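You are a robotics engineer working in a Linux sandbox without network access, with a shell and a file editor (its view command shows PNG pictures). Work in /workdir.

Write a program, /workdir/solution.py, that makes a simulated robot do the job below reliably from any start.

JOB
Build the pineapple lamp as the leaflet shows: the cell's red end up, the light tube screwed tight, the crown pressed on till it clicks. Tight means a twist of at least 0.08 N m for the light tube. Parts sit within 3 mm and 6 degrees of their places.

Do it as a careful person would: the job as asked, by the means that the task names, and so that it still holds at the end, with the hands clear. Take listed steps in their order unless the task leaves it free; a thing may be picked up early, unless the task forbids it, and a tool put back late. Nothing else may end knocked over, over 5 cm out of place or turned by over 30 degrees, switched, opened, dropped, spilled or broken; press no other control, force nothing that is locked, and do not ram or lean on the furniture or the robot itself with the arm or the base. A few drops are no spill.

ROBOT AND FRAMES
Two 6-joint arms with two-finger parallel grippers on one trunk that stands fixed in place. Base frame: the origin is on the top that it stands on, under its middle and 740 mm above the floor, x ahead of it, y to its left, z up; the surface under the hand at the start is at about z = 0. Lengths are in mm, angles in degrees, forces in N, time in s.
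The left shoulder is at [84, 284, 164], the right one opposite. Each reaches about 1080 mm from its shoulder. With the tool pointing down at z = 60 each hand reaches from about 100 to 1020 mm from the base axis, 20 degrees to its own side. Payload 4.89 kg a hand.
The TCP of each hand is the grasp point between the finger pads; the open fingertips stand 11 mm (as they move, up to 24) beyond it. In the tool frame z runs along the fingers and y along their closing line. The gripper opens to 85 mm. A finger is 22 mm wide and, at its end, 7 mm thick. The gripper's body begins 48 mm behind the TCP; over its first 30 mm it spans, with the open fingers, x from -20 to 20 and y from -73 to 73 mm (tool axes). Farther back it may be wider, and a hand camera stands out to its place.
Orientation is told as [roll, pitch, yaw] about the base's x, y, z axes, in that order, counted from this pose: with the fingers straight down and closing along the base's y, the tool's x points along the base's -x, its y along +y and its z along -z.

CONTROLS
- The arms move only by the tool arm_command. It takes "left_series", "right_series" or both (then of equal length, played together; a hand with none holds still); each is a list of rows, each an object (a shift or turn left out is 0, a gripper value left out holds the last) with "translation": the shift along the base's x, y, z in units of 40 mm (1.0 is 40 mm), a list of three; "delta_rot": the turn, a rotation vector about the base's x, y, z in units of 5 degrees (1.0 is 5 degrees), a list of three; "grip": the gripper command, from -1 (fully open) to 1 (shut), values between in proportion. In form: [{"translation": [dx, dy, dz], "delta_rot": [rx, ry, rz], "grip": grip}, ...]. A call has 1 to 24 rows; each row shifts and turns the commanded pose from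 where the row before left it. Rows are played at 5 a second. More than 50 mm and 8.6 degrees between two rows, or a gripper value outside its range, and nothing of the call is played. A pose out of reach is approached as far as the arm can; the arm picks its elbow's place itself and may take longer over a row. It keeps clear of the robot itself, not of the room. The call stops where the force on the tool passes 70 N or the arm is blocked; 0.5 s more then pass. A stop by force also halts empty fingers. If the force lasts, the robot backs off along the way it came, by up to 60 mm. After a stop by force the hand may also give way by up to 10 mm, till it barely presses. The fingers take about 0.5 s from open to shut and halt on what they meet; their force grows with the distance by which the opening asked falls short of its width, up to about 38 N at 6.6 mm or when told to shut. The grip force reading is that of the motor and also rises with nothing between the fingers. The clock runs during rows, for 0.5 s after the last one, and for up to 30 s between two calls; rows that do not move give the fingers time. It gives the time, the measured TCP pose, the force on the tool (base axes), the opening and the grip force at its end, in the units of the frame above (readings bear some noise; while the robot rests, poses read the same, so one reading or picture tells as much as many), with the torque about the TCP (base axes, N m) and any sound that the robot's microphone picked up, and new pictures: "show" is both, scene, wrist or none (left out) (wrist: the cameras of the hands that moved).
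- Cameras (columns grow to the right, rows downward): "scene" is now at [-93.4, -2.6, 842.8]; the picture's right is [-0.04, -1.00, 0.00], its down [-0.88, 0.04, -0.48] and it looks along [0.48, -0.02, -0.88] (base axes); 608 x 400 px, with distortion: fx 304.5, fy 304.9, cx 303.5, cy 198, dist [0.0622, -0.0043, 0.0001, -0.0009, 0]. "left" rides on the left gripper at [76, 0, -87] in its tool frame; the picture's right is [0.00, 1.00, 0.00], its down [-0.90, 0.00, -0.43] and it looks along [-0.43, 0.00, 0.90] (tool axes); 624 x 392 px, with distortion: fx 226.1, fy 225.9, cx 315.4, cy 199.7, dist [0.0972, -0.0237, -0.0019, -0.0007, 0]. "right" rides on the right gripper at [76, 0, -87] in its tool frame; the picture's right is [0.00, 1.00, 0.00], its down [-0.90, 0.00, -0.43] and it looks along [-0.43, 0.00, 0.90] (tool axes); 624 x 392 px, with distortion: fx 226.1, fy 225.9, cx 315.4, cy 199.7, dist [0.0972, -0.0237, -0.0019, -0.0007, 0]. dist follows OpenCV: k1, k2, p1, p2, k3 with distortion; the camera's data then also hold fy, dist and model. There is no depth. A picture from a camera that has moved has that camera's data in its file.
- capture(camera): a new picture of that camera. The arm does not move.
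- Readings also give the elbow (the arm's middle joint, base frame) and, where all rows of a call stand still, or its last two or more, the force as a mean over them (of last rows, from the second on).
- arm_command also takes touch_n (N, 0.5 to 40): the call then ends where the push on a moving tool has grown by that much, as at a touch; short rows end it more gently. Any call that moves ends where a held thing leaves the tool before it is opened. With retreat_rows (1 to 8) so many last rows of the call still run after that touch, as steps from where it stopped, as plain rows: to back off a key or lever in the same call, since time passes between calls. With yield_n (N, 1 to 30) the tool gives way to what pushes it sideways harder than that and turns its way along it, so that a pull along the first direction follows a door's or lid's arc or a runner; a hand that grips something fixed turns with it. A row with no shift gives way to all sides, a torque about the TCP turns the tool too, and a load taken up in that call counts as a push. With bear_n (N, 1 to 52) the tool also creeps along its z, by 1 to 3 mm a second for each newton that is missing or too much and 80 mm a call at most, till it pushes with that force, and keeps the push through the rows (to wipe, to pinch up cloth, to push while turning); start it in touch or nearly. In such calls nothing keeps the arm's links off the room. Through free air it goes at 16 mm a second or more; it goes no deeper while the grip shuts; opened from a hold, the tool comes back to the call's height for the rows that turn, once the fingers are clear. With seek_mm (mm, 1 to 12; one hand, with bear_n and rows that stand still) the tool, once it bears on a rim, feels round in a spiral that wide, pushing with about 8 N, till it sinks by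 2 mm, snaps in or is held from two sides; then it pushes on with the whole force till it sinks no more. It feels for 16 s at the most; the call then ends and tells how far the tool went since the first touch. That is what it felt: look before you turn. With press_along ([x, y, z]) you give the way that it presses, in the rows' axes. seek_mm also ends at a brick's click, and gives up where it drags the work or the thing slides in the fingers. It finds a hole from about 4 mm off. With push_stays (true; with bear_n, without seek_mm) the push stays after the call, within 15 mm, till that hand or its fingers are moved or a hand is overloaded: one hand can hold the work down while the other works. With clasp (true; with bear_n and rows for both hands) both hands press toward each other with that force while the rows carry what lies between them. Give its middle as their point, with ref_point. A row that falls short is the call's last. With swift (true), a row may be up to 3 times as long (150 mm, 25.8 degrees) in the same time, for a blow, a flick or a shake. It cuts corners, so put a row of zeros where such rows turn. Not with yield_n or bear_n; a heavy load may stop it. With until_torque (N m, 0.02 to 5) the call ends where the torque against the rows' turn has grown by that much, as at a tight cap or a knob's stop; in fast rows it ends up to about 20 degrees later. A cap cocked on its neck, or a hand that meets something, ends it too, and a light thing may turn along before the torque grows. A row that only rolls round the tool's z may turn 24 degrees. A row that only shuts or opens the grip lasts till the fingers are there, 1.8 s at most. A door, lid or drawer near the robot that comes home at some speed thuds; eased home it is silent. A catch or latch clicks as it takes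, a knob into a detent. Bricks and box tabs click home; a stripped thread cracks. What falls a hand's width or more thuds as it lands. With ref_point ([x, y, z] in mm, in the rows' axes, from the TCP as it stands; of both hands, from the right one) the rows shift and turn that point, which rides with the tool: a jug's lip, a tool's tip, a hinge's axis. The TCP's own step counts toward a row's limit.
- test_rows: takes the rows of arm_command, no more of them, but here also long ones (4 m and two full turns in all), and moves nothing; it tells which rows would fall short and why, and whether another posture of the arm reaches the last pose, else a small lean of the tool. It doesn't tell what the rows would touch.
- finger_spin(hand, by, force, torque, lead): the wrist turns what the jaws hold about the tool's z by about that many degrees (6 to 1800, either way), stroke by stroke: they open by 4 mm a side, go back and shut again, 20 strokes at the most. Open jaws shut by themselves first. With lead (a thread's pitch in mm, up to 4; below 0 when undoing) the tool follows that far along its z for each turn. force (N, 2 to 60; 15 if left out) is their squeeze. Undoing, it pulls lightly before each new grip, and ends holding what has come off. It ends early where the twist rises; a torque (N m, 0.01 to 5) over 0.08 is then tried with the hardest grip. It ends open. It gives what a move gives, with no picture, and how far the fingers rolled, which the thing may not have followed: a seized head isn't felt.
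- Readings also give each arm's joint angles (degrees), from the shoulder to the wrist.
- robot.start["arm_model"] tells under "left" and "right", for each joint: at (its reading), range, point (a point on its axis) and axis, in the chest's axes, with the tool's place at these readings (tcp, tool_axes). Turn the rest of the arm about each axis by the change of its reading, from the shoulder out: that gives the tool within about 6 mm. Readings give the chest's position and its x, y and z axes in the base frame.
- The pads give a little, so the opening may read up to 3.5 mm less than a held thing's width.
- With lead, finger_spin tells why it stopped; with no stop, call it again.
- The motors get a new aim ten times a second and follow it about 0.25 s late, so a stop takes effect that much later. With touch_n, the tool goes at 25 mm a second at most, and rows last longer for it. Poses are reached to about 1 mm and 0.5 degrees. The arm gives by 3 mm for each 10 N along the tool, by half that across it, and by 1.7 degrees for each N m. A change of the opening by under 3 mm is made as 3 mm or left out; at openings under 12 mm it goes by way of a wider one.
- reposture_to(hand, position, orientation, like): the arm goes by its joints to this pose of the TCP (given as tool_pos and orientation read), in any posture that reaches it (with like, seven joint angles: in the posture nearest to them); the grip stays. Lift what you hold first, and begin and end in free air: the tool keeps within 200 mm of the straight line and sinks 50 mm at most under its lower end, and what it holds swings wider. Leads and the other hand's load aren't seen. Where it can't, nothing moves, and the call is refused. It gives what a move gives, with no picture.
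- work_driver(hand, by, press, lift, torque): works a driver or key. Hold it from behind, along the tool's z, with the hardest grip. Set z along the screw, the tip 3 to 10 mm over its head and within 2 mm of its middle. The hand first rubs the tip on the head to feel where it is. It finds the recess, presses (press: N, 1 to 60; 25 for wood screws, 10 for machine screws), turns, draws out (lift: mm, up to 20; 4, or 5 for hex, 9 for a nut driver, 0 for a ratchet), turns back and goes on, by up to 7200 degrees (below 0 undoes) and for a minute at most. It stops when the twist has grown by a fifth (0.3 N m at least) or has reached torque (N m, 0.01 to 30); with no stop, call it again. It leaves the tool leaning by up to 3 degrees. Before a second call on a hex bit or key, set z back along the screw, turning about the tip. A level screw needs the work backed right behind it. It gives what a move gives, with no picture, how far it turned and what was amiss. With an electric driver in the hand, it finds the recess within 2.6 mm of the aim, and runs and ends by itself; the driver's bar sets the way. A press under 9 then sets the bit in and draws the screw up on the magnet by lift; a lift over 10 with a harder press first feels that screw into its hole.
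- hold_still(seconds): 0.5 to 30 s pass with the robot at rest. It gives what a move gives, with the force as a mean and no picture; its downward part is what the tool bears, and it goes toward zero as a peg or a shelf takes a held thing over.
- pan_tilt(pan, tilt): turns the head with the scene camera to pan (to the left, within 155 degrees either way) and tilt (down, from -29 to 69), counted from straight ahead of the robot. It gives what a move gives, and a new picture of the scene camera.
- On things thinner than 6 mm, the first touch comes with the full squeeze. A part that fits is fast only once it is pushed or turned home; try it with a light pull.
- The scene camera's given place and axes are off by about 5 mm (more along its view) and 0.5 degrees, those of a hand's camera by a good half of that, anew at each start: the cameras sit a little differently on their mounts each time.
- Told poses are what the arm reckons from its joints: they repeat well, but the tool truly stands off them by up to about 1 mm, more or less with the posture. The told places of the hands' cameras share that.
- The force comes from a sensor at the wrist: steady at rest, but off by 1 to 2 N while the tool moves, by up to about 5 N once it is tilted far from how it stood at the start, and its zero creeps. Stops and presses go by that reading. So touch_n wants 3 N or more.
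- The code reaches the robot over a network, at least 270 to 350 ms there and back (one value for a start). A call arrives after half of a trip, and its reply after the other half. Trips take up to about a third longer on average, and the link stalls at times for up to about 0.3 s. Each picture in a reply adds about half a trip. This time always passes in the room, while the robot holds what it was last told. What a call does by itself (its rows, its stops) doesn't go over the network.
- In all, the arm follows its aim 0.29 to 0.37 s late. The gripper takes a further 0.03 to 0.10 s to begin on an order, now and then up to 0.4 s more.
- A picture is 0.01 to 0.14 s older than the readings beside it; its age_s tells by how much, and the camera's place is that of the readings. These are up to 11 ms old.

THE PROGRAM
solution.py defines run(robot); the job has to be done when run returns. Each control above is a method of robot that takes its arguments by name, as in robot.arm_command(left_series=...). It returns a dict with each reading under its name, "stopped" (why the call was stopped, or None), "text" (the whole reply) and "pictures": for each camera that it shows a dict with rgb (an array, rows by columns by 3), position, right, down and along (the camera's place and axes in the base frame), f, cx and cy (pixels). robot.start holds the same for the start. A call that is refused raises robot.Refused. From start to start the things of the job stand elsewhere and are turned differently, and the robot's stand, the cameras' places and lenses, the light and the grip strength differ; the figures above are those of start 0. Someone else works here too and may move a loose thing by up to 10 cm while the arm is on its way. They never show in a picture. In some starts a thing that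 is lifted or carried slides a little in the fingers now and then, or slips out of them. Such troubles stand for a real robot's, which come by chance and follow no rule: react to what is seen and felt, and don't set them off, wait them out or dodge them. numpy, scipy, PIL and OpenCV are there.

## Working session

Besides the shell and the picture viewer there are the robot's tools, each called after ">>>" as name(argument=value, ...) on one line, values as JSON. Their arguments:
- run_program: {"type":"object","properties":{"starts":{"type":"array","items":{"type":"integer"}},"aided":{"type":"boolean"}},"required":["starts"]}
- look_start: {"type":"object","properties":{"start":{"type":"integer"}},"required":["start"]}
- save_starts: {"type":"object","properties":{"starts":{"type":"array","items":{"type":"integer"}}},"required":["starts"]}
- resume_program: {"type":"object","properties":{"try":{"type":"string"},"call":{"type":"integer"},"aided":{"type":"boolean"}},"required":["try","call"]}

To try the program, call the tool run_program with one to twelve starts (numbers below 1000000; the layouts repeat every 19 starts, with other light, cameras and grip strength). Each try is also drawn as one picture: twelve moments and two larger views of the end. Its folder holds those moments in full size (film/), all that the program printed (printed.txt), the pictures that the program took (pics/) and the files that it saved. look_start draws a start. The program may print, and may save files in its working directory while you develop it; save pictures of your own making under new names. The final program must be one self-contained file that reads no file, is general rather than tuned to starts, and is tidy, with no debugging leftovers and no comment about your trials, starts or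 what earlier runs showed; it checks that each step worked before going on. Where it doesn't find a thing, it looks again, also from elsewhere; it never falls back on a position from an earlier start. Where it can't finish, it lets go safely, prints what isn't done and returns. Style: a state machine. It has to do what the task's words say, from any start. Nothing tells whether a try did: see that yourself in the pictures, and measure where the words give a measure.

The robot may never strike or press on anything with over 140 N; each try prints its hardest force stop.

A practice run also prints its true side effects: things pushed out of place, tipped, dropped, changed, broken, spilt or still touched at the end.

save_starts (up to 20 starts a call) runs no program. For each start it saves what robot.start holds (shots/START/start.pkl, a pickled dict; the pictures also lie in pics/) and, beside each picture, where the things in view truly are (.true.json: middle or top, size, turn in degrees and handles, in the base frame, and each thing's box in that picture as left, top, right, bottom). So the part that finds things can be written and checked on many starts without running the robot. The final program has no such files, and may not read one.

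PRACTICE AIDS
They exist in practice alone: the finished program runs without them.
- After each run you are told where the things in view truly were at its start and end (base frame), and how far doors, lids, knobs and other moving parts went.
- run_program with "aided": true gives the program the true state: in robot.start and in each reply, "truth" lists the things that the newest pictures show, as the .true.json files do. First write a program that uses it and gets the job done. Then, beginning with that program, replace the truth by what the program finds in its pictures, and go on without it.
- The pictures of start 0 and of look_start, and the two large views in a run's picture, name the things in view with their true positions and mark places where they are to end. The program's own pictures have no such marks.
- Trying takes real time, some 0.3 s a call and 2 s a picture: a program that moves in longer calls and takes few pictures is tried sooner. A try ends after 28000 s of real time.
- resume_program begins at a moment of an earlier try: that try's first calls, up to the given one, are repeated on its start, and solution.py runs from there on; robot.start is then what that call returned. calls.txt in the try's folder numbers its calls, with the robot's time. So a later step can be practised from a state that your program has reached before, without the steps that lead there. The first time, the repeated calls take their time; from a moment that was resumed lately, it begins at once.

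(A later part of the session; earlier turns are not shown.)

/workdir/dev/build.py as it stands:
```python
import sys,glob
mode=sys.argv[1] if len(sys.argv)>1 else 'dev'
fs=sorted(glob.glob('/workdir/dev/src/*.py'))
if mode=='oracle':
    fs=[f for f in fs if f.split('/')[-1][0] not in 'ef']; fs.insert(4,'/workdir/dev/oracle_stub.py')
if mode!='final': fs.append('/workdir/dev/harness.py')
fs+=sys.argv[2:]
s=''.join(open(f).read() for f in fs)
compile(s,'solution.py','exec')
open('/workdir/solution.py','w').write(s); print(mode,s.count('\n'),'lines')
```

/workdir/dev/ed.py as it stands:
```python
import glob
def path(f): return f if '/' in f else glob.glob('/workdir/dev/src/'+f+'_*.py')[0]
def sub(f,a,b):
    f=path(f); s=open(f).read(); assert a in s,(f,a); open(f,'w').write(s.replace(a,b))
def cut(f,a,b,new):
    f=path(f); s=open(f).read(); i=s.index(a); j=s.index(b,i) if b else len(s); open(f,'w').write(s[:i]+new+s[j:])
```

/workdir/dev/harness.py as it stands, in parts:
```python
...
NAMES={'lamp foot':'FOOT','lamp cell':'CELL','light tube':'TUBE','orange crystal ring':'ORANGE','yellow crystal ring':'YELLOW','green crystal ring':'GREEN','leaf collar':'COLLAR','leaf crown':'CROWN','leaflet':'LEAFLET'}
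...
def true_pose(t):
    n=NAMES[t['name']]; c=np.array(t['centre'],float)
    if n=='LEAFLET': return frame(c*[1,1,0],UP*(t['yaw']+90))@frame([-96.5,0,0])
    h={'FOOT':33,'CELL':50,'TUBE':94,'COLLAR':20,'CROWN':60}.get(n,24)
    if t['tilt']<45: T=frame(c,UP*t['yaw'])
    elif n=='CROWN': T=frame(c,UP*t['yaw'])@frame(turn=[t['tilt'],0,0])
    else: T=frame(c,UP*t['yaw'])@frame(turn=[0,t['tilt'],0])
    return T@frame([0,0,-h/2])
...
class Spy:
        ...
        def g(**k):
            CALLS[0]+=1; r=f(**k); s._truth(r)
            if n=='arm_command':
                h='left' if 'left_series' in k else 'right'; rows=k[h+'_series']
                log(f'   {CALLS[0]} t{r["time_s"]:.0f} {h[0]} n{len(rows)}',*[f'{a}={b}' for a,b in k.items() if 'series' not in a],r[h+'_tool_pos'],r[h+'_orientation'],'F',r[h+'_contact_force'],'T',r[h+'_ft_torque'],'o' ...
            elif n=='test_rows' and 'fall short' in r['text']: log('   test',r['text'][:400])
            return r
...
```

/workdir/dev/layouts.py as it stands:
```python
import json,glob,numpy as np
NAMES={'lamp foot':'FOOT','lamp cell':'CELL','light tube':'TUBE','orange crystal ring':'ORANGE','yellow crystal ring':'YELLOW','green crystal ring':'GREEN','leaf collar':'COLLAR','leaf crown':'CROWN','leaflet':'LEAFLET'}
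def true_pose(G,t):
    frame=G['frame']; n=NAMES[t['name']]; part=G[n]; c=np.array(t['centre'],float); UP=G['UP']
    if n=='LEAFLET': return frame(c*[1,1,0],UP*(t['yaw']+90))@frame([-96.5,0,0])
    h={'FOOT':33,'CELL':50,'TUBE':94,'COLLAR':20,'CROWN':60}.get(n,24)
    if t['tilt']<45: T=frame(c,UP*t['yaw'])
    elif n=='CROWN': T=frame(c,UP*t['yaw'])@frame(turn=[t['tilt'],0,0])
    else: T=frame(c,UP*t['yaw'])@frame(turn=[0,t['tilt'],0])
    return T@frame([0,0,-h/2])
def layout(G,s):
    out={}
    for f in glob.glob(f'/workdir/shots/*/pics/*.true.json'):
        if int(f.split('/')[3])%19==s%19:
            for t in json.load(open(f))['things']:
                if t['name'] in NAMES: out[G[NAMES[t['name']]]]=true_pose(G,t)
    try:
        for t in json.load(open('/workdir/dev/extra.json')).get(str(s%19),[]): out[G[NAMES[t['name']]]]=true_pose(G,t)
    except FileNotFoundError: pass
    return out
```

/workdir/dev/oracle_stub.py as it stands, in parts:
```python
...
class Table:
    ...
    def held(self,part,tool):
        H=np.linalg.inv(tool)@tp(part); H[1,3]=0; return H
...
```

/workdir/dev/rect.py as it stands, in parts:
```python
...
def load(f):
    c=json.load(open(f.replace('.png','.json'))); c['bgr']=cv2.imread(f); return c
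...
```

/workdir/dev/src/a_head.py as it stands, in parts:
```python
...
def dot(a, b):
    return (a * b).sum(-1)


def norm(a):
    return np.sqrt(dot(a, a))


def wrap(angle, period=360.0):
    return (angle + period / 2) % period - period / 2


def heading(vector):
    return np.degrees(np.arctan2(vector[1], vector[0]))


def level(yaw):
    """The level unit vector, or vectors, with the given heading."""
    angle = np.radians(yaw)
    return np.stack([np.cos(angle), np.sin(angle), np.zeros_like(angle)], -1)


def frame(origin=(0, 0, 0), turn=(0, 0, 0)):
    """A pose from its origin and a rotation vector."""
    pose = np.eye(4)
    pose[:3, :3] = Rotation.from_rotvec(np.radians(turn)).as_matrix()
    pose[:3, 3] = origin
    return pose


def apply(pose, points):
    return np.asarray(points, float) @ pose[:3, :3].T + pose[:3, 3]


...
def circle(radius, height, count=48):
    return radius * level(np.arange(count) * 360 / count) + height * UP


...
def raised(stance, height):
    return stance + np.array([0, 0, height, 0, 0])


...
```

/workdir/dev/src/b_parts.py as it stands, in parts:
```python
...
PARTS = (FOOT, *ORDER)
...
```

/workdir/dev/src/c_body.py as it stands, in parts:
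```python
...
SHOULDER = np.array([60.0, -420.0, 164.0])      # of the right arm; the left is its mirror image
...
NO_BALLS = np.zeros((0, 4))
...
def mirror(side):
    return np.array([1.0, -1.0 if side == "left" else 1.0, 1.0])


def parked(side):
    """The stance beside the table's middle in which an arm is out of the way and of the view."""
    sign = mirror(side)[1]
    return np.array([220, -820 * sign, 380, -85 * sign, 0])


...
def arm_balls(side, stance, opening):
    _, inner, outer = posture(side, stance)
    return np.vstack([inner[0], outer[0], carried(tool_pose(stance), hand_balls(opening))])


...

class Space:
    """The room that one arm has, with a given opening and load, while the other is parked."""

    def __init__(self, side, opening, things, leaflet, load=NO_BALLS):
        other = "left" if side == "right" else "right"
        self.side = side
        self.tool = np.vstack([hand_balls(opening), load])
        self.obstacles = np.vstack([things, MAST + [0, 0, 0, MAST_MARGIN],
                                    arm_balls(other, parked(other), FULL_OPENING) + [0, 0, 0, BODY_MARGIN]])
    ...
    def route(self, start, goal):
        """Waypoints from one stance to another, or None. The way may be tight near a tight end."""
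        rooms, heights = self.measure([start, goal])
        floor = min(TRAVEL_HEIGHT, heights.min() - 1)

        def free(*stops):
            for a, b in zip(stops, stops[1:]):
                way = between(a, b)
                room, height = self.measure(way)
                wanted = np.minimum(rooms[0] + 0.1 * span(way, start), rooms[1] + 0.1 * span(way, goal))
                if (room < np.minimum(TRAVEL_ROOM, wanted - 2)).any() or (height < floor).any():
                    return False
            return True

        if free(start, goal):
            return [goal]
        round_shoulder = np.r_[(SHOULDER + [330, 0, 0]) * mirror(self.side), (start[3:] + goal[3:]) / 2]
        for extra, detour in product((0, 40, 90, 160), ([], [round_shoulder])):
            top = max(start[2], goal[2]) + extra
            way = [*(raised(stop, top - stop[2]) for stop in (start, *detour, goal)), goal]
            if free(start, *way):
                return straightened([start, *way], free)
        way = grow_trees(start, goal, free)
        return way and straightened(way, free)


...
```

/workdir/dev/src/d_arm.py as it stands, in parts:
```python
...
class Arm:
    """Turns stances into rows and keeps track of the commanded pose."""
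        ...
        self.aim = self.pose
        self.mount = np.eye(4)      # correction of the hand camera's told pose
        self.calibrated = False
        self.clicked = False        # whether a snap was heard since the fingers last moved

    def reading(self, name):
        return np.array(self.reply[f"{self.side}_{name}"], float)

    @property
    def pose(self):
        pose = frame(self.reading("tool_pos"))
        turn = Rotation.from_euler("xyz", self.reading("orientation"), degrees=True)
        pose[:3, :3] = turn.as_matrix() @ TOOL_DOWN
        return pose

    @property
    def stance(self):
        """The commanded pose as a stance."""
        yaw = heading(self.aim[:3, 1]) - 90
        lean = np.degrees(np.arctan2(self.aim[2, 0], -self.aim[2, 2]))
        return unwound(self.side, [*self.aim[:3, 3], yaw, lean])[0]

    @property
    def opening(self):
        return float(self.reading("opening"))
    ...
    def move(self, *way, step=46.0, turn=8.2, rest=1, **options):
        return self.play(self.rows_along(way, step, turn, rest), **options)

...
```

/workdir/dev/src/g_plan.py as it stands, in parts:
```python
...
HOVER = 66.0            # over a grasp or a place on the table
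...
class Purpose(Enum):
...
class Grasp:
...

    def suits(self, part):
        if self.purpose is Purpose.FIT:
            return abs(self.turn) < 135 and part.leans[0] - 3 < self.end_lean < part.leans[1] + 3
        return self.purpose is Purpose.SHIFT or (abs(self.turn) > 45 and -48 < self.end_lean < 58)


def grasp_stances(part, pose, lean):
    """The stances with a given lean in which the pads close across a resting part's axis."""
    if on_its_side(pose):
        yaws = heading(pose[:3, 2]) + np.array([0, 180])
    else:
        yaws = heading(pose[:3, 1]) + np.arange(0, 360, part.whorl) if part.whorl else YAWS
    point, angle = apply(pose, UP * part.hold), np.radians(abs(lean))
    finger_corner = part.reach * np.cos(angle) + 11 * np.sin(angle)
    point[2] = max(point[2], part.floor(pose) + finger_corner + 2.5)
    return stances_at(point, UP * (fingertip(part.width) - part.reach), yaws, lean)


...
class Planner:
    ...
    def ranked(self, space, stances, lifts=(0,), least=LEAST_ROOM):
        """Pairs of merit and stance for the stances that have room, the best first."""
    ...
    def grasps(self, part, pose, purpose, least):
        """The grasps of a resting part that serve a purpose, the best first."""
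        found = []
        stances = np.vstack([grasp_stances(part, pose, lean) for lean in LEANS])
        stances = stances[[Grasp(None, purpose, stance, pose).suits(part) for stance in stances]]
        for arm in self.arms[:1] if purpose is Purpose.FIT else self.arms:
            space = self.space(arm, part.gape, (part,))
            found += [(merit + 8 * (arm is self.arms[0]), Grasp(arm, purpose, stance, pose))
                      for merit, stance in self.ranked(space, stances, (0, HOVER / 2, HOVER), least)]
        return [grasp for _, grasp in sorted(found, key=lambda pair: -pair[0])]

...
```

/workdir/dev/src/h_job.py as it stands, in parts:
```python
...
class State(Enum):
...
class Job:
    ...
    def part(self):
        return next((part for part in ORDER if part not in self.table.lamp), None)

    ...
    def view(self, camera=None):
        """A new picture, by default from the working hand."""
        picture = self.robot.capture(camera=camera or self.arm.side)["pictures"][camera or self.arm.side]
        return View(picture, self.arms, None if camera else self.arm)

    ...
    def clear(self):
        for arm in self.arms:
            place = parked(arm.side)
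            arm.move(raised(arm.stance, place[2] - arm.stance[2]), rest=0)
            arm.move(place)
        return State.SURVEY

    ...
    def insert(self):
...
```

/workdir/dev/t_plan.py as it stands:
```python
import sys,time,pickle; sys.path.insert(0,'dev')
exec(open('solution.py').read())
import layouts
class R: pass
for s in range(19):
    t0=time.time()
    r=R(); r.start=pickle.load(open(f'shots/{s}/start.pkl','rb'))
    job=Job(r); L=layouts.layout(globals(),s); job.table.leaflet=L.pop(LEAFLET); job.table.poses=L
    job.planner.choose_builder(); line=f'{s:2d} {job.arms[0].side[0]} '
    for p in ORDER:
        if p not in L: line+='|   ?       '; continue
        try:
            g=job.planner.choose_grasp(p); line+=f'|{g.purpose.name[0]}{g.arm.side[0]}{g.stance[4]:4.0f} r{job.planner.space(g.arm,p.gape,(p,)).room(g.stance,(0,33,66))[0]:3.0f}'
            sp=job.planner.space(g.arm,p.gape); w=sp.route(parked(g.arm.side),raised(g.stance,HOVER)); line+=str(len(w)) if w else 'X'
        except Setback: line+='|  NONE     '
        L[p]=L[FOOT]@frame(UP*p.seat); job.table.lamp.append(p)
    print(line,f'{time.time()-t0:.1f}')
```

View /workdir/v/m.png

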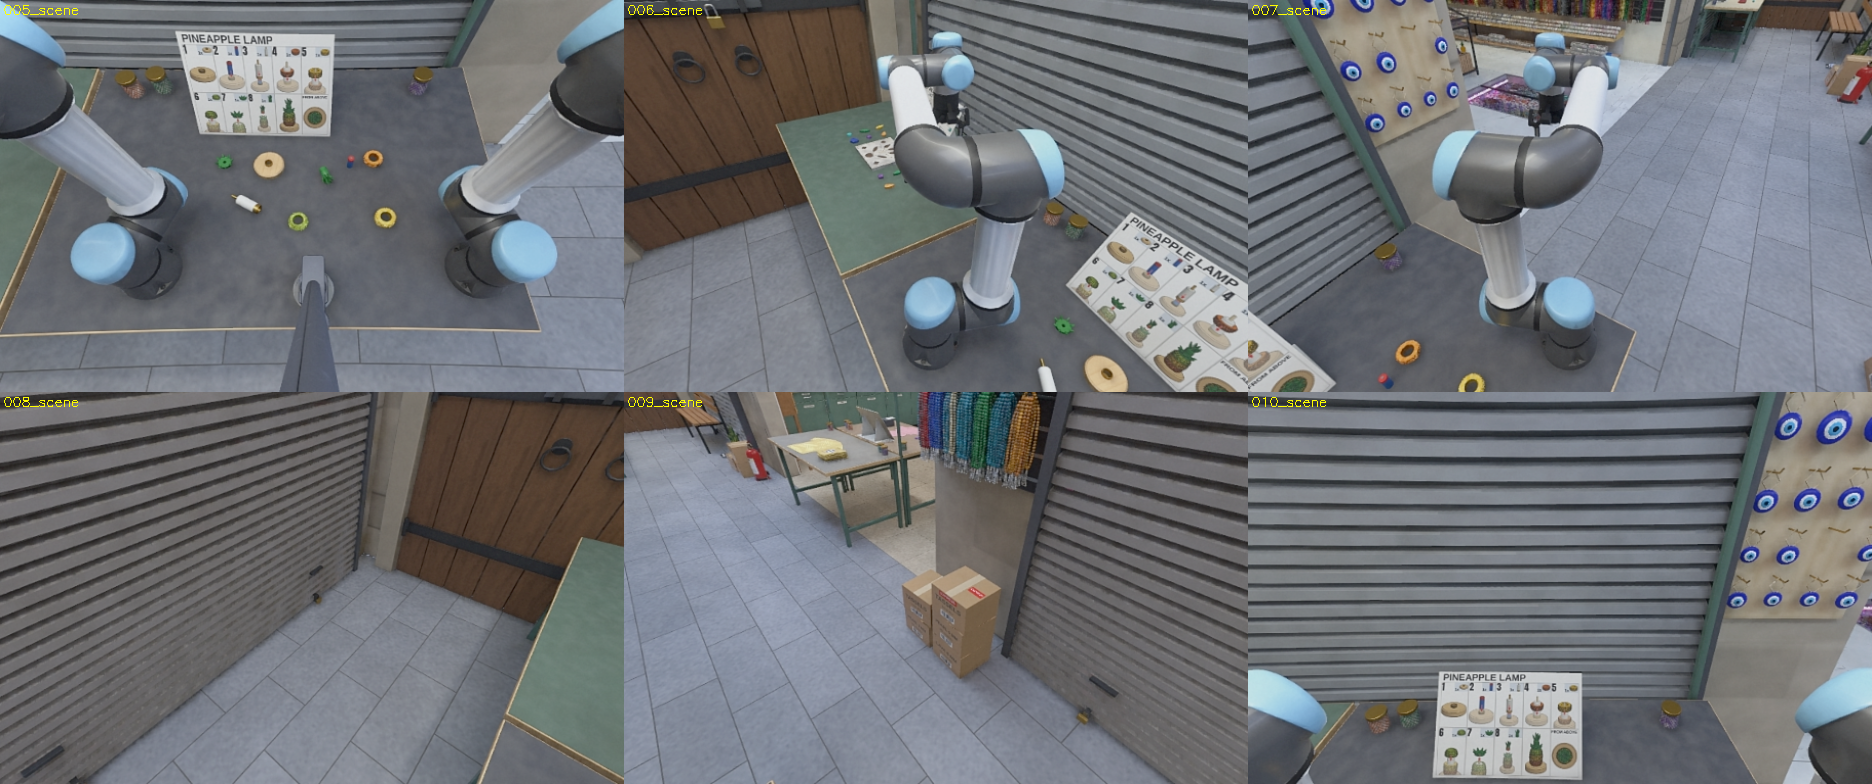

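```bash
cd /workdir && python3 - <<'E'
import sys; sys.path.insert(0,'dev')
from ed import *
sub('c','''np.array([220, -820 * sign, 380, -85 * sign, 0])''','''np.array([-190, -770 * sign, 380, -140 * sign, 0])''')
sub('c','''    """The stance beside the table's middle in which an arm is out of the way and of the view."""''','''    """The stance, swung outward and back, in which an arm is out of the way and of the view."""''')
sub('c','''class Space:''','''def swing(side, start, goal):
    """Waypoints between two stances on an arc round the shoulder."""
    flip = mirror(side)
    ends = [stance[:3] * flip - SHOULDER for stance in (start, goal)]
    count = int(abs(heading(ends[1]) - heading(ends[0])) / 50) + 3
    way = np.linspace(start, goal, count)
    radii = np.maximum(np.linspace(*(norm(end[:2]) for end in ends), count), 340)
    way[:, :2] = ((SHOULDER + radii[:, None] * level(np.linspace(*map(heading, ends), count))) * flip)[:, :2]
    return list(way[1:-1])


class Space:''')
cut('c','        round_shoulder =','        for extra','')
sub('c','([], [round_shoulder])','([], swing(self.side, start, goal))')
cut('h','            arm.move(raised(arm.stance, place[2]','        return State.SURVEY','''            high = raised(arm.stance, place[2] - arm.stance[2])
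            arm.move(high, *swing(arm.side, high, place), place)
''')
sub('g','np.array([0, 180])','np.array([0, 180, -25, 25, 155, 205])')
sub('g','''    def suits(self, part):
''','''    @property
    def askew(self):
        """Whether the closing fingers would swivel the part."""
        return abs(self.held[1, 2]) > 0.2

    def suits(self, part):
        if self.purpose is Purpose.SHIFT or self.askew:
            return self.purpose is Purpose.SHIFT
''')
sub('g','return self.purpose is Purpose.SHIFT or (abs(self.turn) > 45 and -48 < self.end_lean < 58)','return abs(self.turn) > 45 and -48 < self.end_lean < 58')
cut('g','            found += [(merit + 8','        return [grasp for','''            for merit, stance in self.ranked(space, stances, (0, HOVER / 2, HOVER), least):
                grasp = Grasp(arm, purpose, stance, pose)
                found.append((merit + 8 * (arm is self.arms[0]) - 20 * grasp.askew, grasp))
''')
E
python3 dev/build.py oracle; python3 dev/t_cover.py; python3 dev/t_plan.py
cat > dev/src/e_sight.py <<'E'
# ---------------------------------------------------------------------------------- seeing

class View:
    """A picture with its camera's geometry. Colours are relative to the table's."""

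    def __init__(self, picture, robot_balls, mount=np.eye(4)):
        told = frame(picture["position"])
        told[:3, :3] = np.transpose([picture[axis] for axis in ("right", "down", "along")])
        self.pose = told @ mount
        self.focal = np.array([picture["f"], picture.get("fy", picture["f"])])
        self.centre = np.array([picture["cx"], picture["cy"]])
        self.distortion = np.array(picture.get("dist", np.zeros(5)), float)
        self.size = np.array(picture["rgb"].shape[1::-1])
        self.robot = robot_balls[norm(robot_balls[:, :3] - self.eye) > robot_balls[:, 3] + 25]
        cloth = np.array([[x, y, 0] for x in range(-100, 500, 15) for y in range(-450, 450, 15)])
        column, row = self.project(cloth[self.sees(cloth)]).astype(int).T
        rgb = picture["rgb"].astype(np.float32) + 1
        samples = rgb[row, column] if len(row) > 20 else rgb.reshape(-1, 3)
        tint = np.median(samples / samples.mean(1, keepdims=True), 0)
        self.rgb = rgb / (tint * np.median(samples))

    @property
    def eye(self):
        return self.pose[:3, 3]

    def project(self, points, mount=np.eye(4)):
        camera = self.pose @ mount
        local = (points - camera[:3, 3]) @ camera[:3, :3]
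        x, y = (local[:, :2] / np.maximum(local[:, 2:], 10)).T
        k1, k2, p1, p2, k3 = self.distortion
        rr = np.minimum(x * x + y * y, 4)
        gain = 1 + rr * (k1 + rr * (k2 + rr * k3)) + 2 * (p1 * y + p2 * x)
        return np.c_[x * gain + p2 * rr, y * gain + p1 * rr] * self.focal + self.centre

    def point_at(self, pixel, height):
        """Where a pixel's ray meets a level plane; far away if it does not."""
        ideal = cv2.undistortPoints(((pixel - self.centre) / self.focal)[None], np.eye(3), self.distortion)
        ray = self.pose[:3, :3] @ np.r_[ideal.ravel(), 1]
        return self.eye + ray * abs(self.eye[2] - height) / max(-ray[2], 1e-3)

    def sees(self, points, blockers=NO_BALLS):
        """Which points lie in the picture with neither the robot nor the blockers before them."""
        pixels, rays = self.project(points), points - self.eye
        balls = np.vstack([self.robot, blockers])
        offsets, lengths = balls[:, :3] - self.eye, norm(rays)[:, None]
        along = rays / lengths @ offsets.T
        hit = (dot(offsets, offsets) - along ** 2 < balls[:, 3] ** 2) & (along > 0) & (along < lengths)
        inside = ((pixels > 2) & (pixels < self.size - 3)).all(1) & (rays @ self.pose[:3, 2] > 10)
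        return inside & ~hit.any(1)


E
cat > dev/data.py <<'E'
import sys,glob,pickle,time,json
sys.path.insert(0,'/workdir/dev')
for f in sorted(glob.glob('/workdir/dev/src/*.py'))+['/workdir/dev/harness.py']: exec(compile(open(f).read(),f,'exec'))
import layouts
def records(g):
    for f in sorted(f for x in g.split(',') for f in glob.glob('/workdir/runs/'+x+'/v*.pkl')):
        d=pickle.load(open(f,'rb')); d['run']=f.split('/')[-2]; yield d
def part_of(n): return next(p for p in PARTS if p.name==n)
def truths(d): return {globals()[NAMES[k]]:true_pose(t) for k,t in d['truth'].items() if k in NAMES}
def view_of(d,mount=np.eye(4)):
    return View(d['picture'],np.vstack([arm_balls(s,a[0],a[2]) for s,a in d['arms'].items()]),mount)
def shot(s):
    class R: start=pickle.load(open(f'/workdir/shots/{s}/start.pkl','rb'))
    arms=[Arm(R,x) for x in('left','right')]
    return R.start,np.vstack([arm_balls(a.side,a.stance,a.opening) for a in arms]),layouts.layout(globals(),s)
SHOTS=sorted(int(f.split('/')[-1]) for f in glob.glob('/workdir/shots/*'))
def montage(ims,cols,f='/workdir/v/m.png'):
    ims=list(ims)
    while len(ims)%cols: ims.append(ims[0]*0)
    cv2.imwrite(f,np.vstack([np.hstack(ims[i:i+cols]) for i in range(0,len(ims),cols)]))
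E
cat > /tmp/t.py <<'E'
exec(open('/workdir/dev/data.py').read())
from collections import defaultdict
S=defaultdict(list)
def add(v,p,T,kind):
    hsv=cv2.cvtColor(v.rgb,cv2.COLOR_RGB2HSV)
    if not v.sees(apply(T,p.points)).all(): return
    lab=np.zeros(v.rgb.shape[:2],np.uint8)
    for k,pc in sorted(enumerate(p.pieces),key=lambda a:-norm(apply(T,a[1].points.mean(0))-v.eye)):
        cv2.fillConvexPoly(lab,cv2.convexHull(v.project(apply(T,pc.points)).round().astype(np.int32)),1+[q.colour for q in p.pieces].index(pc.colour))
    if p.bore: cv2.fillConvexPoly(lab,cv2.convexHull(v.project(apply(T,circle(p.bore,18))).round().astype(np.int32)),0)
    # align
    fg=((hsv[...,1]>.25)|(hsv[...,2]>1.5)).astype(np.float32); ys,xs=np.nonzero(lab)
    best=max(((fg[np.clip(ys+dy,0,391),np.clip(xs+dx,0,607)].mean()-1e-3*(dx*dx+dy*dy),dx,dy) for dx in range(-6,7) for dy in range(-6,7)))
    lab=np.roll(lab,(best[2],best[1]),(0,1))
    for k in np.unique(lab)[1:]:
        m=cv2.erode((lab==k).astype(np.uint8),np.ones((3,3),np.uint8))>0
        if m.sum()>2: x=hsv[m]; S[kind,p.pieces[k-1].colour].append(x[np.random.randint(len(x),size=100)])
for d in records('01[34]*'):
    if d['tag']=='locate': p=part_of(d['part']); add(view_of(d),p,truths(d)[p],'hand')
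for s in SHOTS:
    if s==30: continue
    st,B,L=shot(s); v=View(st['pictures']['scene'],B)
    for p in PARTS: add(v,p,L[p],'scene')
for k in sorted(S,key=lambda k:k[::-1]):
    X=np.vstack(S[k]); 
    if k[1]=='red': X[:,0]=wrap(X[:,0])
    q=np.percentile(X,[3,15,50,85,97],axis=0).T
    print(k,len(S[k]),'H',q[0].round(),'S',q[1],'V',q[2])
E
python3 /tmp/t.py
```

```text
oracle 1145 lines
694 2 [] [(10, 'leaf crown', 82.0, -7.0, 62), (11, 'light tube', 172.0, 383.0, 80)]
 0 r |Fr   0 r 252|Tr  45 r 493|Fr  35 r 372|Fr  20 r 692|Fr   0 r 712|Fr   0 r 334|Fr -35 r 392 2.5
 1 r |Fr   0 r 452|Tl -35 r 382|Fr  35 r 262|Fr   0 r 722|Fr   0 r 712|Fr   0 r 743|Fr -35 r 182 2.1
 2 r |Fr   0 r 363|Sr   0 r 603|Fr  35 r 622|Fr   0 r 282|Fr   0 r 403|Fr   0 r 473|Fr -35 r 322 3.1
 3 l |Sl  35 r 293|Tl -35 r 383|Fl  35 r 624|Fl   0 r 282|Fl   0 r 382|Fl   0 r 422|Fl -35 r 393 2.3
 4 l |Sl  20 r 302|Tl  45 r 482|Fl  35 r 532|Fl   0 r 312|Fl   0 r 263|Fl   0 r 622|Fl -35 r 392 2.2
 5 r |Fr   0 r 753|Tr -35 r 212|Fr  35 r 252|Fr   0 r 422|Fr   0 r 702|Fr   0 r 653|Fr -35 r 202 2.4
 6 l |Fl   0 r 452|Sl  20 r 702|Fl  35 r 483|Fl   0 r 572|Fl   0 r 423|Fl   0 r 252|Fl -35 r 392 2.0
 7 r |Fr   0 r 373|Tr -35 r 253|Fr  35 r 622|Fr   0 r 402|Fr   0 r 303|Fr   0 r 332|Tr  45 r 123 2.8
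 8 l |Fl   0 r 512|Sl   0 r 542|Fl  35 r 623|Fl   0 r 562|Fl   0 r 472|Fl   0 r 742|Fl -35 r 393 2.1
 9 r |Fr   0 r 732|Sr   0 r 692|Fr  35 r 312|Fr   0 r 312|Fr   0 r 712|Fr   0 r 233|Sr   0 r 252 2.1
10 l |Sl  35 r 262|Tl -35 r 382|Fl  35 r 263|Fl   0 r 573|Fl   0 r 302|Fl   0 r 473|Sl  45 r 143 2.5
11 r |Fr   0 r 423|Sr -35 r 283|Fr  35 r 413|Fr   0 r 303|Fr   0 r 362|Fr   0 r 453|Tl  45 r 374 2.9
12 r |Fr   0 r 872|Tr -35 r 232|Fr  35 r 622|Fr   0 r 322|Fr   0 r 362|Fr   0 r 643|Fr -35 r 392 1.7
13 l |Sl  20 r 312|Tl  45 r 403|Fl  35 r 313|Fl  20 r 623|Fl   0 r 713|Fl   0 r 462|Fl -35 r 303 3.0
14 r |Fr   0 r 682|Tr -35 r 292|Fr  35 r 322|Fr   0 r 652|Fr   0 r 712|Fr   0 r 232|Fr -35 r 392 1.3
15 r |Fr   0 r 443|Sr   0 r 273|Fr  35 r 622|Fr   0 r 462|Fr   0 r 542|Fr   0 r 613|Fr -35 r 392 2.1
16 l |Fl   0 r 493|Tl  45 r 342|Fl  35 r 284|Fl   0 r 682|Fl   0 r 322|Fl   0 r 742|Sl   0 r 782 2.1
17 l |Fl   0 r 382|Tl  45 r 462|Fl  35 r 624|Fl   0 r 642|Sl  20 r 252|Fl   0 r 662|Tr  45 r 553 2.5
18 r |Sr  35 r 263|Tl -35 r 223|Fr  35 r 333|Fr   0 r 713|Fr   0 r 283|Fr   0 r 163|Fr -35 r 243 3.1
('hand', 'blue') 18 H [216. 218. 219. 221. 224.] S [0.39 0.52 0.66 0.73 0.81] V [0.71 0.82 0.93 1.2  1.47]
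('scene', 'blue') 62 H [217. 219. 221. 226. 242.] S [0.37 0.48 0.63 0.71 0.75] V [0.73 0.84 0.98 1.14 1.28]
('hand', 'brass') 75 H [32. 34. 38. 41. 56.] S [0.16 0.47 0.67 0.8  0.91] V [0.43 0.71 1.26 1.84 2.77]
('scene', 'brass') 137 H [32. 34. 38. 43. 49.] S [0.28 0.4  0.6  0.8  0.98] V [0.71 0.91 1.57 2.34 2.78]
('hand', 'green') 32 H [115. 120. 124. 127. 132.] S [0.25 0.45 0.55 0.64 0.73] V [0.44 0.65 1.05 1.37 1.67]
('scene', 'green') 144 H [116. 118. 121. 124. 127.] S [0.33 0.42 0.49 0.56 0.65] V [0.82 1.08 1.42 1.69 1.82]
('hand', 'lime') 12 H [66. 68. 71. 74. 76.] S [0.5  0.56 0.63 0.72 0.8 ] V [0.9  1.23 1.59 1.96 2.22]
('scene', 'lime') 75 H [66. 68. 69. 71. 73.] S [0.44 0.5  0.58 0.65 0.7 ] V [1.41 1.61 1.85 2.07 2.28]
('hand', 'orange') 14 H [25. 27. 30. 34. 56.] S [0.06 0.45 0.73 0.79 0.85] V [1.08 1.96 2.36 2.73 3.16]
('scene', 'orange') 71 H [28. 30. 32. 34. 36.] S [0.53 0.58 0.65 0.73 0.85] V [1.42 1.81 2.51 2.78 2.92]
('hand', 'red') 20 H [-33.  -2.   2.   3.  11.] S [0.1  0.47 0.67 0.75 0.78] V [0.95 1.35 1.77 2.1  2.49]
('scene', 'red') 66 H [-9.  1.  3.  5. 10.] S [0.26 0.43 0.53 0.61 0.65] V [1.47 1.79 2.16 2.48 2.85]
('hand', 'white') 33 H [ 41.  45.  57.  88. 191.] S [0.02 0.04 0.06 0.13 0.19] V [0.96 1.53 2.22 2.77 2.88]
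('scene', 'white') 67 H [ 40.  48.  61.  90. 135.] S [0.02 0.03 0.05 0.09 0.16] V [2.07 2.51 2.74 2.9  3.01]
('hand', 'wood') 42 H [34. 35. 37. 40. 51.] S [0.24 0.35 0.4  0.44 0.49] V [0.91 1.85 2.19 2.56 2.75]
('scene', 'wood') 77 H [35. 36. 38. 40. 46.] S [0.32 0.35 0.39 0.42 0.45] V [1.44 2.38 2.66 2.79 2.88]
('hand', 'yellow') 12 H [42. 44. 46. 47. 49.] S [0.52 0.59 0.67 0.75 0.82] V [1.06 1.74 2.23 2.56 2.82]
('scene', 'yellow') 79 H [43. 45. 48. 52. 57.] S [0.38 0.46 0.56 0.66 0.77] V [1.47 1.88 2.5  2.81 2.98]
```

```bash
cd /workdir/dev && ls -la . src && wc -l src/*.py && cat build.py && cat src/a_head.py src/b_parts.py
```

```text
.:
total 76
drwxr-xr-x 3 agent agent 4096 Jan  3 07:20 .
drwxr-xr-x 8 agent agent 4096 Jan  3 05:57 ..
-rw-r--r-- 1 agent agent  717 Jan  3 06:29 ana0.py
-rw-r--r-- 1 agent agent  449 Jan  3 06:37 build.py
-rw-r--r-- 1 agent agent 1194 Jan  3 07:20 data.py
-rw-r--r-- 1 agent agent  334 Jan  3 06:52 ed.py
-rw-r--r-- 1 agent agent  726 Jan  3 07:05 extra.json
-rw-r--r-- 1 agent agent 2571 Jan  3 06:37 harness.py
-rw-r--r-- 1 agent agent 2602 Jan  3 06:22 kin0.py
-rw-r--r-- 1 agent agent 1165 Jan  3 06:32 layouts.py
-rw-r--r-- 1 agent agent 2840 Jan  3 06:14 lib0.py
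-rw-r--r-- 1 agent agent 1118 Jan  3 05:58 mont.py
-rw-r--r-- 1 agent agent 2188 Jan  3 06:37 oracle_stub.py
-rw-r--r-- 1 agent agent 1054 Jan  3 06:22 rect.py
drwxr-xr-x 2 agent agent 4096 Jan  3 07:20 src
-rw-r--r-- 1 agent agent 1561 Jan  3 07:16 t_cover.py
-rw-r--r-- 1 agent agent  937 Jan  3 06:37 t_plan.py
-rw-r--r-- 1 agent agent 1530 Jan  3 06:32 t_reach.py
-rw-r--r-- 1 agent agent 1000 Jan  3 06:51 vm.py

src:
total 72
drwxr-xr-x 2 agent agent  4096 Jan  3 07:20 .
drwxr-xr-x 3 agent agent  4096 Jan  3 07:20 ..
-rw-r--r-- 1 agent agent  3705 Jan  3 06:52 a_head.py
-rw-r--r-- 1 agent agent  4692 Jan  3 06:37 b_parts.py
-rw-r--r-- 1 agent agent 10080 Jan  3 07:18 c_body.py
-rw-r--r-- 1 agent agent  5039 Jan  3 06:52 d_arm.py
-rw-r--r-- 1 agent agent  2717 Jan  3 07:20 e_sight.py
-rw-r--r-- 1 agent agent  8421 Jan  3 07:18 g_plan.py
-rw-r--r-- 1 agent agent 13734 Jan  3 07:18 h_job.py
  130 src/a_head.py
   97 src/b_parts.py
  214 src/c_body.py
  115 src/d_arm.py
   51 src/e_sight.py
  170 src/g_plan.py
  331 src/h_job.py
 1108 total
import sys,glob
mode=sys.argv[1] if len(sys.argv)>1 else 'dev'
fs=sorted(glob.glob('/workdir/dev/src/*.py'))
if mode=='oracle':
    fs=[f for f in fs if f.split('/')[-1][0] not in 'ef']; fs.insert(4,'/workdir/dev/oracle_stub.py')
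if mode!='final': fs.append('/workdir/dev/harness.py')
fs+=sys.argv[2:]
s=''.join(open(f).read() for f in fs)
compile(s,'solution.py','exec')
open('/workdir/solution.py','w').write(s); print(mode,s.count('\n'),'lines')
"""Builds the pineapple lamp: cell, light tube, three rings, leaf collar and crown.

One arm (the builder) fits every part; the other only fetches what the builder cannot reach.
The head camera maps the table, and the hand cameras locate parts by fitting their outlines.
Lengths are in mm, angles in degrees, forces in N and torques in N m.

A *stance* is a tool pose [x, y, z, yaw, lean]; the fingers' closing line is always level.
A part's *pose* is a 4 x 4 matrix with its origin in the middle of the part's bottom face.
"""
from collections import Counter
from dataclasses import dataclass
from enum import Enum, auto
from itertools import product

import cv2
import numpy as np
from scipy.ndimage import gaussian_filter1d
from scipy.optimize import least_squares
from scipy.spatial.distance import cdist
from scipy.spatial.transform import Rotation


class Setback(Exception):
    """A step did not work; the job recovers and tries again."""


class NoWay(Setback):
    """A planned stance cannot be reached; nothing has moved."""


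# ------------------------------------------------------------------------------- geometry

UP = np.array([0.0, 0.0, 1.0])
TOOL_DOWN = np.diag([-1.0, 1.0, -1.0])


def dot(a, b):
    return (a * b).sum(-1)


def norm(a):
    return np.sqrt(dot(a, a))


def wrap(angle, period=360.0):
    return (angle + period / 2) % period - period / 2


def heading(vector):
    return np.degrees(np.arctan2(vector[1], vector[0]))


def level(yaw):
    """The level unit vector, or vectors, with the given heading."""
    angle = np.radians(yaw)
    return np.stack([np.cos(angle), np.sin(angle), np.zeros_like(angle)], -1)


def frame(origin=(0, 0, 0), turn=(0, 0, 0)):
    """A pose from its origin and a rotation vector."""
    pose = np.eye(4)
    pose[:3, :3] = Rotation.from_rotvec(np.radians(turn)).as_matrix()
    pose[:3, 3] = origin
    return pose


def apply(pose, points):
    return np.asarray(points, float) @ pose[:3, :3].T + pose[:3, 3]


def carried(pose, balls):
    """Balls (rows of x, y, z, radius) moved by a pose."""
    return np.c_[apply(pose, balls[:, :3]), balls[:, 3]]


def distance_to(balls, points):
    """How far each point lies from the nearest of the balls."""
    return (cdist(points, balls[:, :3]) - balls[:, 3]).min(1)


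def chain(start, end, radius, count):
    """A row of balls that stands for a rod."""
    return np.c_[np.linspace(start, end, count), np.full(count, radius)]


def circle(radius, height, count=48):
    return radius * level(np.arange(count) * 360 / count) + height * UP


def wreath(radius, height, size, count):
    """A circle of balls that stands for a ring."""
    return np.c_[circle(radius, height, count), np.full(count, size)]


def tool_axes(stances):
    stances = np.atleast_2d(stances)
    return Rotation.from_euler("yz", stances[:, [4, 3]], degrees=True).as_matrix() @ TOOL_DOWN


def tool_pose(stance):
    pose = frame(stance[:3])
    pose[:3, :3] = tool_axes(stance)[0]
    return pose


def stances_at(point, offset, yaws, lean):
    """The stances, one for each yaw, that bring a point of the tool frame to a world point."""
    stances = np.zeros((len(yaws), 5))
    stances[:, 3], stances[:, 4] = yaws, lean
    stances[:, :3] = point - tool_axes(stances) @ np.asarray(offset, float)
    return stances


def raised(stance, height):
    return stance + np.array([0, 0, height, 0, 0])


def tilt_of(pose):
    return np.degrees(np.arccos(np.clip(pose[2, 2], -1, 1)))


def on_its_side(pose):
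    return abs(tilt_of(pose) - 90) < 45


def upright_lean(held):
    """The lean that stands a part upright, from its pose in the tool frame."""
    return np.degrees(np.arctan2(held[0, 2], -held[2, 2]))


# ---------------------------------------------------------------------------------- parts

@dataclass(eq=False)
class Piece:
    """A convex piece of a part in one colour."""
    colour: str
    points: np.ndarray


def turned(colour, *profile):
    """A piece of revolution from (radius, height) pairs."""
    return Piece(colour, np.vstack([circle(radius, height) for radius, height in profile]))


def leaves(count, phase, root, tip, width, thickness):
    """A whorl of ellipsoid leaves, each from a (radius, height) root to such a tip."""
    root, tip = np.array([root[0], 0, root[1]]), np.array([tip[0], 0, tip[1]])
    half = (tip - root) / 2
    across = np.array([0.0, 1.0, 0.0])
    shape = np.array([np.cross(across, half) / norm(half) * thickness / 2, across * width / 2, half])
    ball = np.vstack([circle(np.cos(a), np.sin(a), 10) for a in np.radians(np.arange(-80, 81, 20))])
    leaf = ball @ shape + (root + tip) / 2
    return [Piece("green", apply(frame(turn=UP * (phase + 360 * k / count)), leaf))
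            for k in range(count)]


@dataclass(eq=False)
class Part:
    name: str
    pieces: list
    balls: np.ndarray       # its bulk, for clearances and lines of sight
    width: float = 0        # between the pads
    hold: float = 0         # height on its axis at which the pads take it
    reach: float = 0        # how far the fingertips pass that point
    leans: tuple = (0, 0)   # least and most lean of the tool with which it can be fitted
    mouth: float = 0        # height of its bottom as it meets the lamp
    seat: float = 0         # height of its bottom in the finished lamp
    bore: float = 0         # radius of the hole through its first piece
    whorl: float = 0        # angle after which its leaves repeat

    def __post_init__(self):
        self.points = np.vstack([piece.points for piece in self.pieces])
        self.height = self.points[:, 2].max()
        self.radius = norm(self.points[:, :2]).max()
        self.gape = 2 * self.radius + 14    # opening with which the fingers pass it

    def middle(self, pose):
        return apply(pose, UP * self.height / 2)

    def floor(self, pose):
        return apply(pose, self.points)[:, 2].min()


FOOT = Part("lamp foot",
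            [turned("wood", (46, 0), (46, 21), (43, 24)), turned("brass", (11.5, 24), (11.5, 33))],
            np.vstack([wreath(34, 13, 14, 12), [0, 0, 17, 20]]),
            width=23, hold=30, reach=4)
CELL = Part("cell",
            [turned("blue", (9, 0), (9, 40)), turned("red", (9, 40), (9, 49.5))],
            chain([0, 0, 8], [0, 0, 43], 11, 4),
            width=18, hold=42, reach=12, mouth=33, seat=8)
TUBE = Part("light tube",
            [turned("brass", (15, 0), (15, 10)), turned("white", (15, 10), (15, 69), (12.5, 72)),
             turned("brass", (3.5, 72), (3.5, 93), (2.5, 94))],
            np.vstack([chain([0, 0, 12], [0, 0, 60], 18, 4), chain([0, 0, 80], [0, 0, 90], 6, 2)]),
            width=30, hold=55, reach=14, mouth=58, seat=24)
ORANGE = Part("orange ring",
              [turned("orange", (20.5, 0), (24.5, 8), (26.5, 16), (27, 24))],
              wreath(15, 13, 15, 7),
              width=53.5, hold=19, reach=11, leans=(35, 45), mouth=118, seat=24, bore=16)
YELLOW = Part("yellow ring",
              [turned("yellow", (27, 0), (28.5, 12), (27, 24))],
              wreath(16, 12, 15, 7),
              width=56, hold=13, reach=8, leans=(0, 35), mouth=118, seat=48, bore=16)
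GREEN = Part("green ring",
             [turned("lime", (27, 0), (26.5, 8), (24, 16), (19.5, 24))],
             wreath(15, 11, 15, 7),
             width=54, hold=8, reach=6, mouth=118, seat=72, bore=16)
COLLAR = Part("leaf collar",
              [turned("green", (19.5, 0), (19.5, 10)), *leaves(8, 0, (12, 3), (28.5, 19.5), 8, 3)],
              np.vstack([wreath(22, 12, 11, 8), [0, 0, 0, 13]]),
              width=57, hold=17, reach=11, mouth=118, seat=96, bore=4.75, whorl=45)
CROWN = Part("leaf crown",
             [turned("green", (12, 0), (12, 22), (10.5, 28)),
              *leaves(6, 0, (5, 24), (19.5, 52), 8, 3), *leaves(3, 30, (1.5, 26), (7.5, 60), 7, 3)],
             np.vstack([chain([0, 0, 9], [0, 0, 24], 14, 2), wreath(12, 46, 10, 6), [0, 0, 52, 10]]),
             width=24, hold=17, reach=8, leans=(35, 55), mouth=118, seat=106, whorl=60)
ORDER = (CELL, TUBE, ORANGE, YELLOW, GREEN, COLLAR, CROWN)
PARTS = (FOOT, *ORDER)

# The leaflet's origin is the middle of its bottom edge; it leans back along its x.
LEAFLET = Part("leaflet",
               [Piece("white", np.array([[x, y, z] for x, z in ((0, 0), (135, 265))
                                         for y in (-210.0, 210.0)]))],
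               np.zeros((0, 4)))
```

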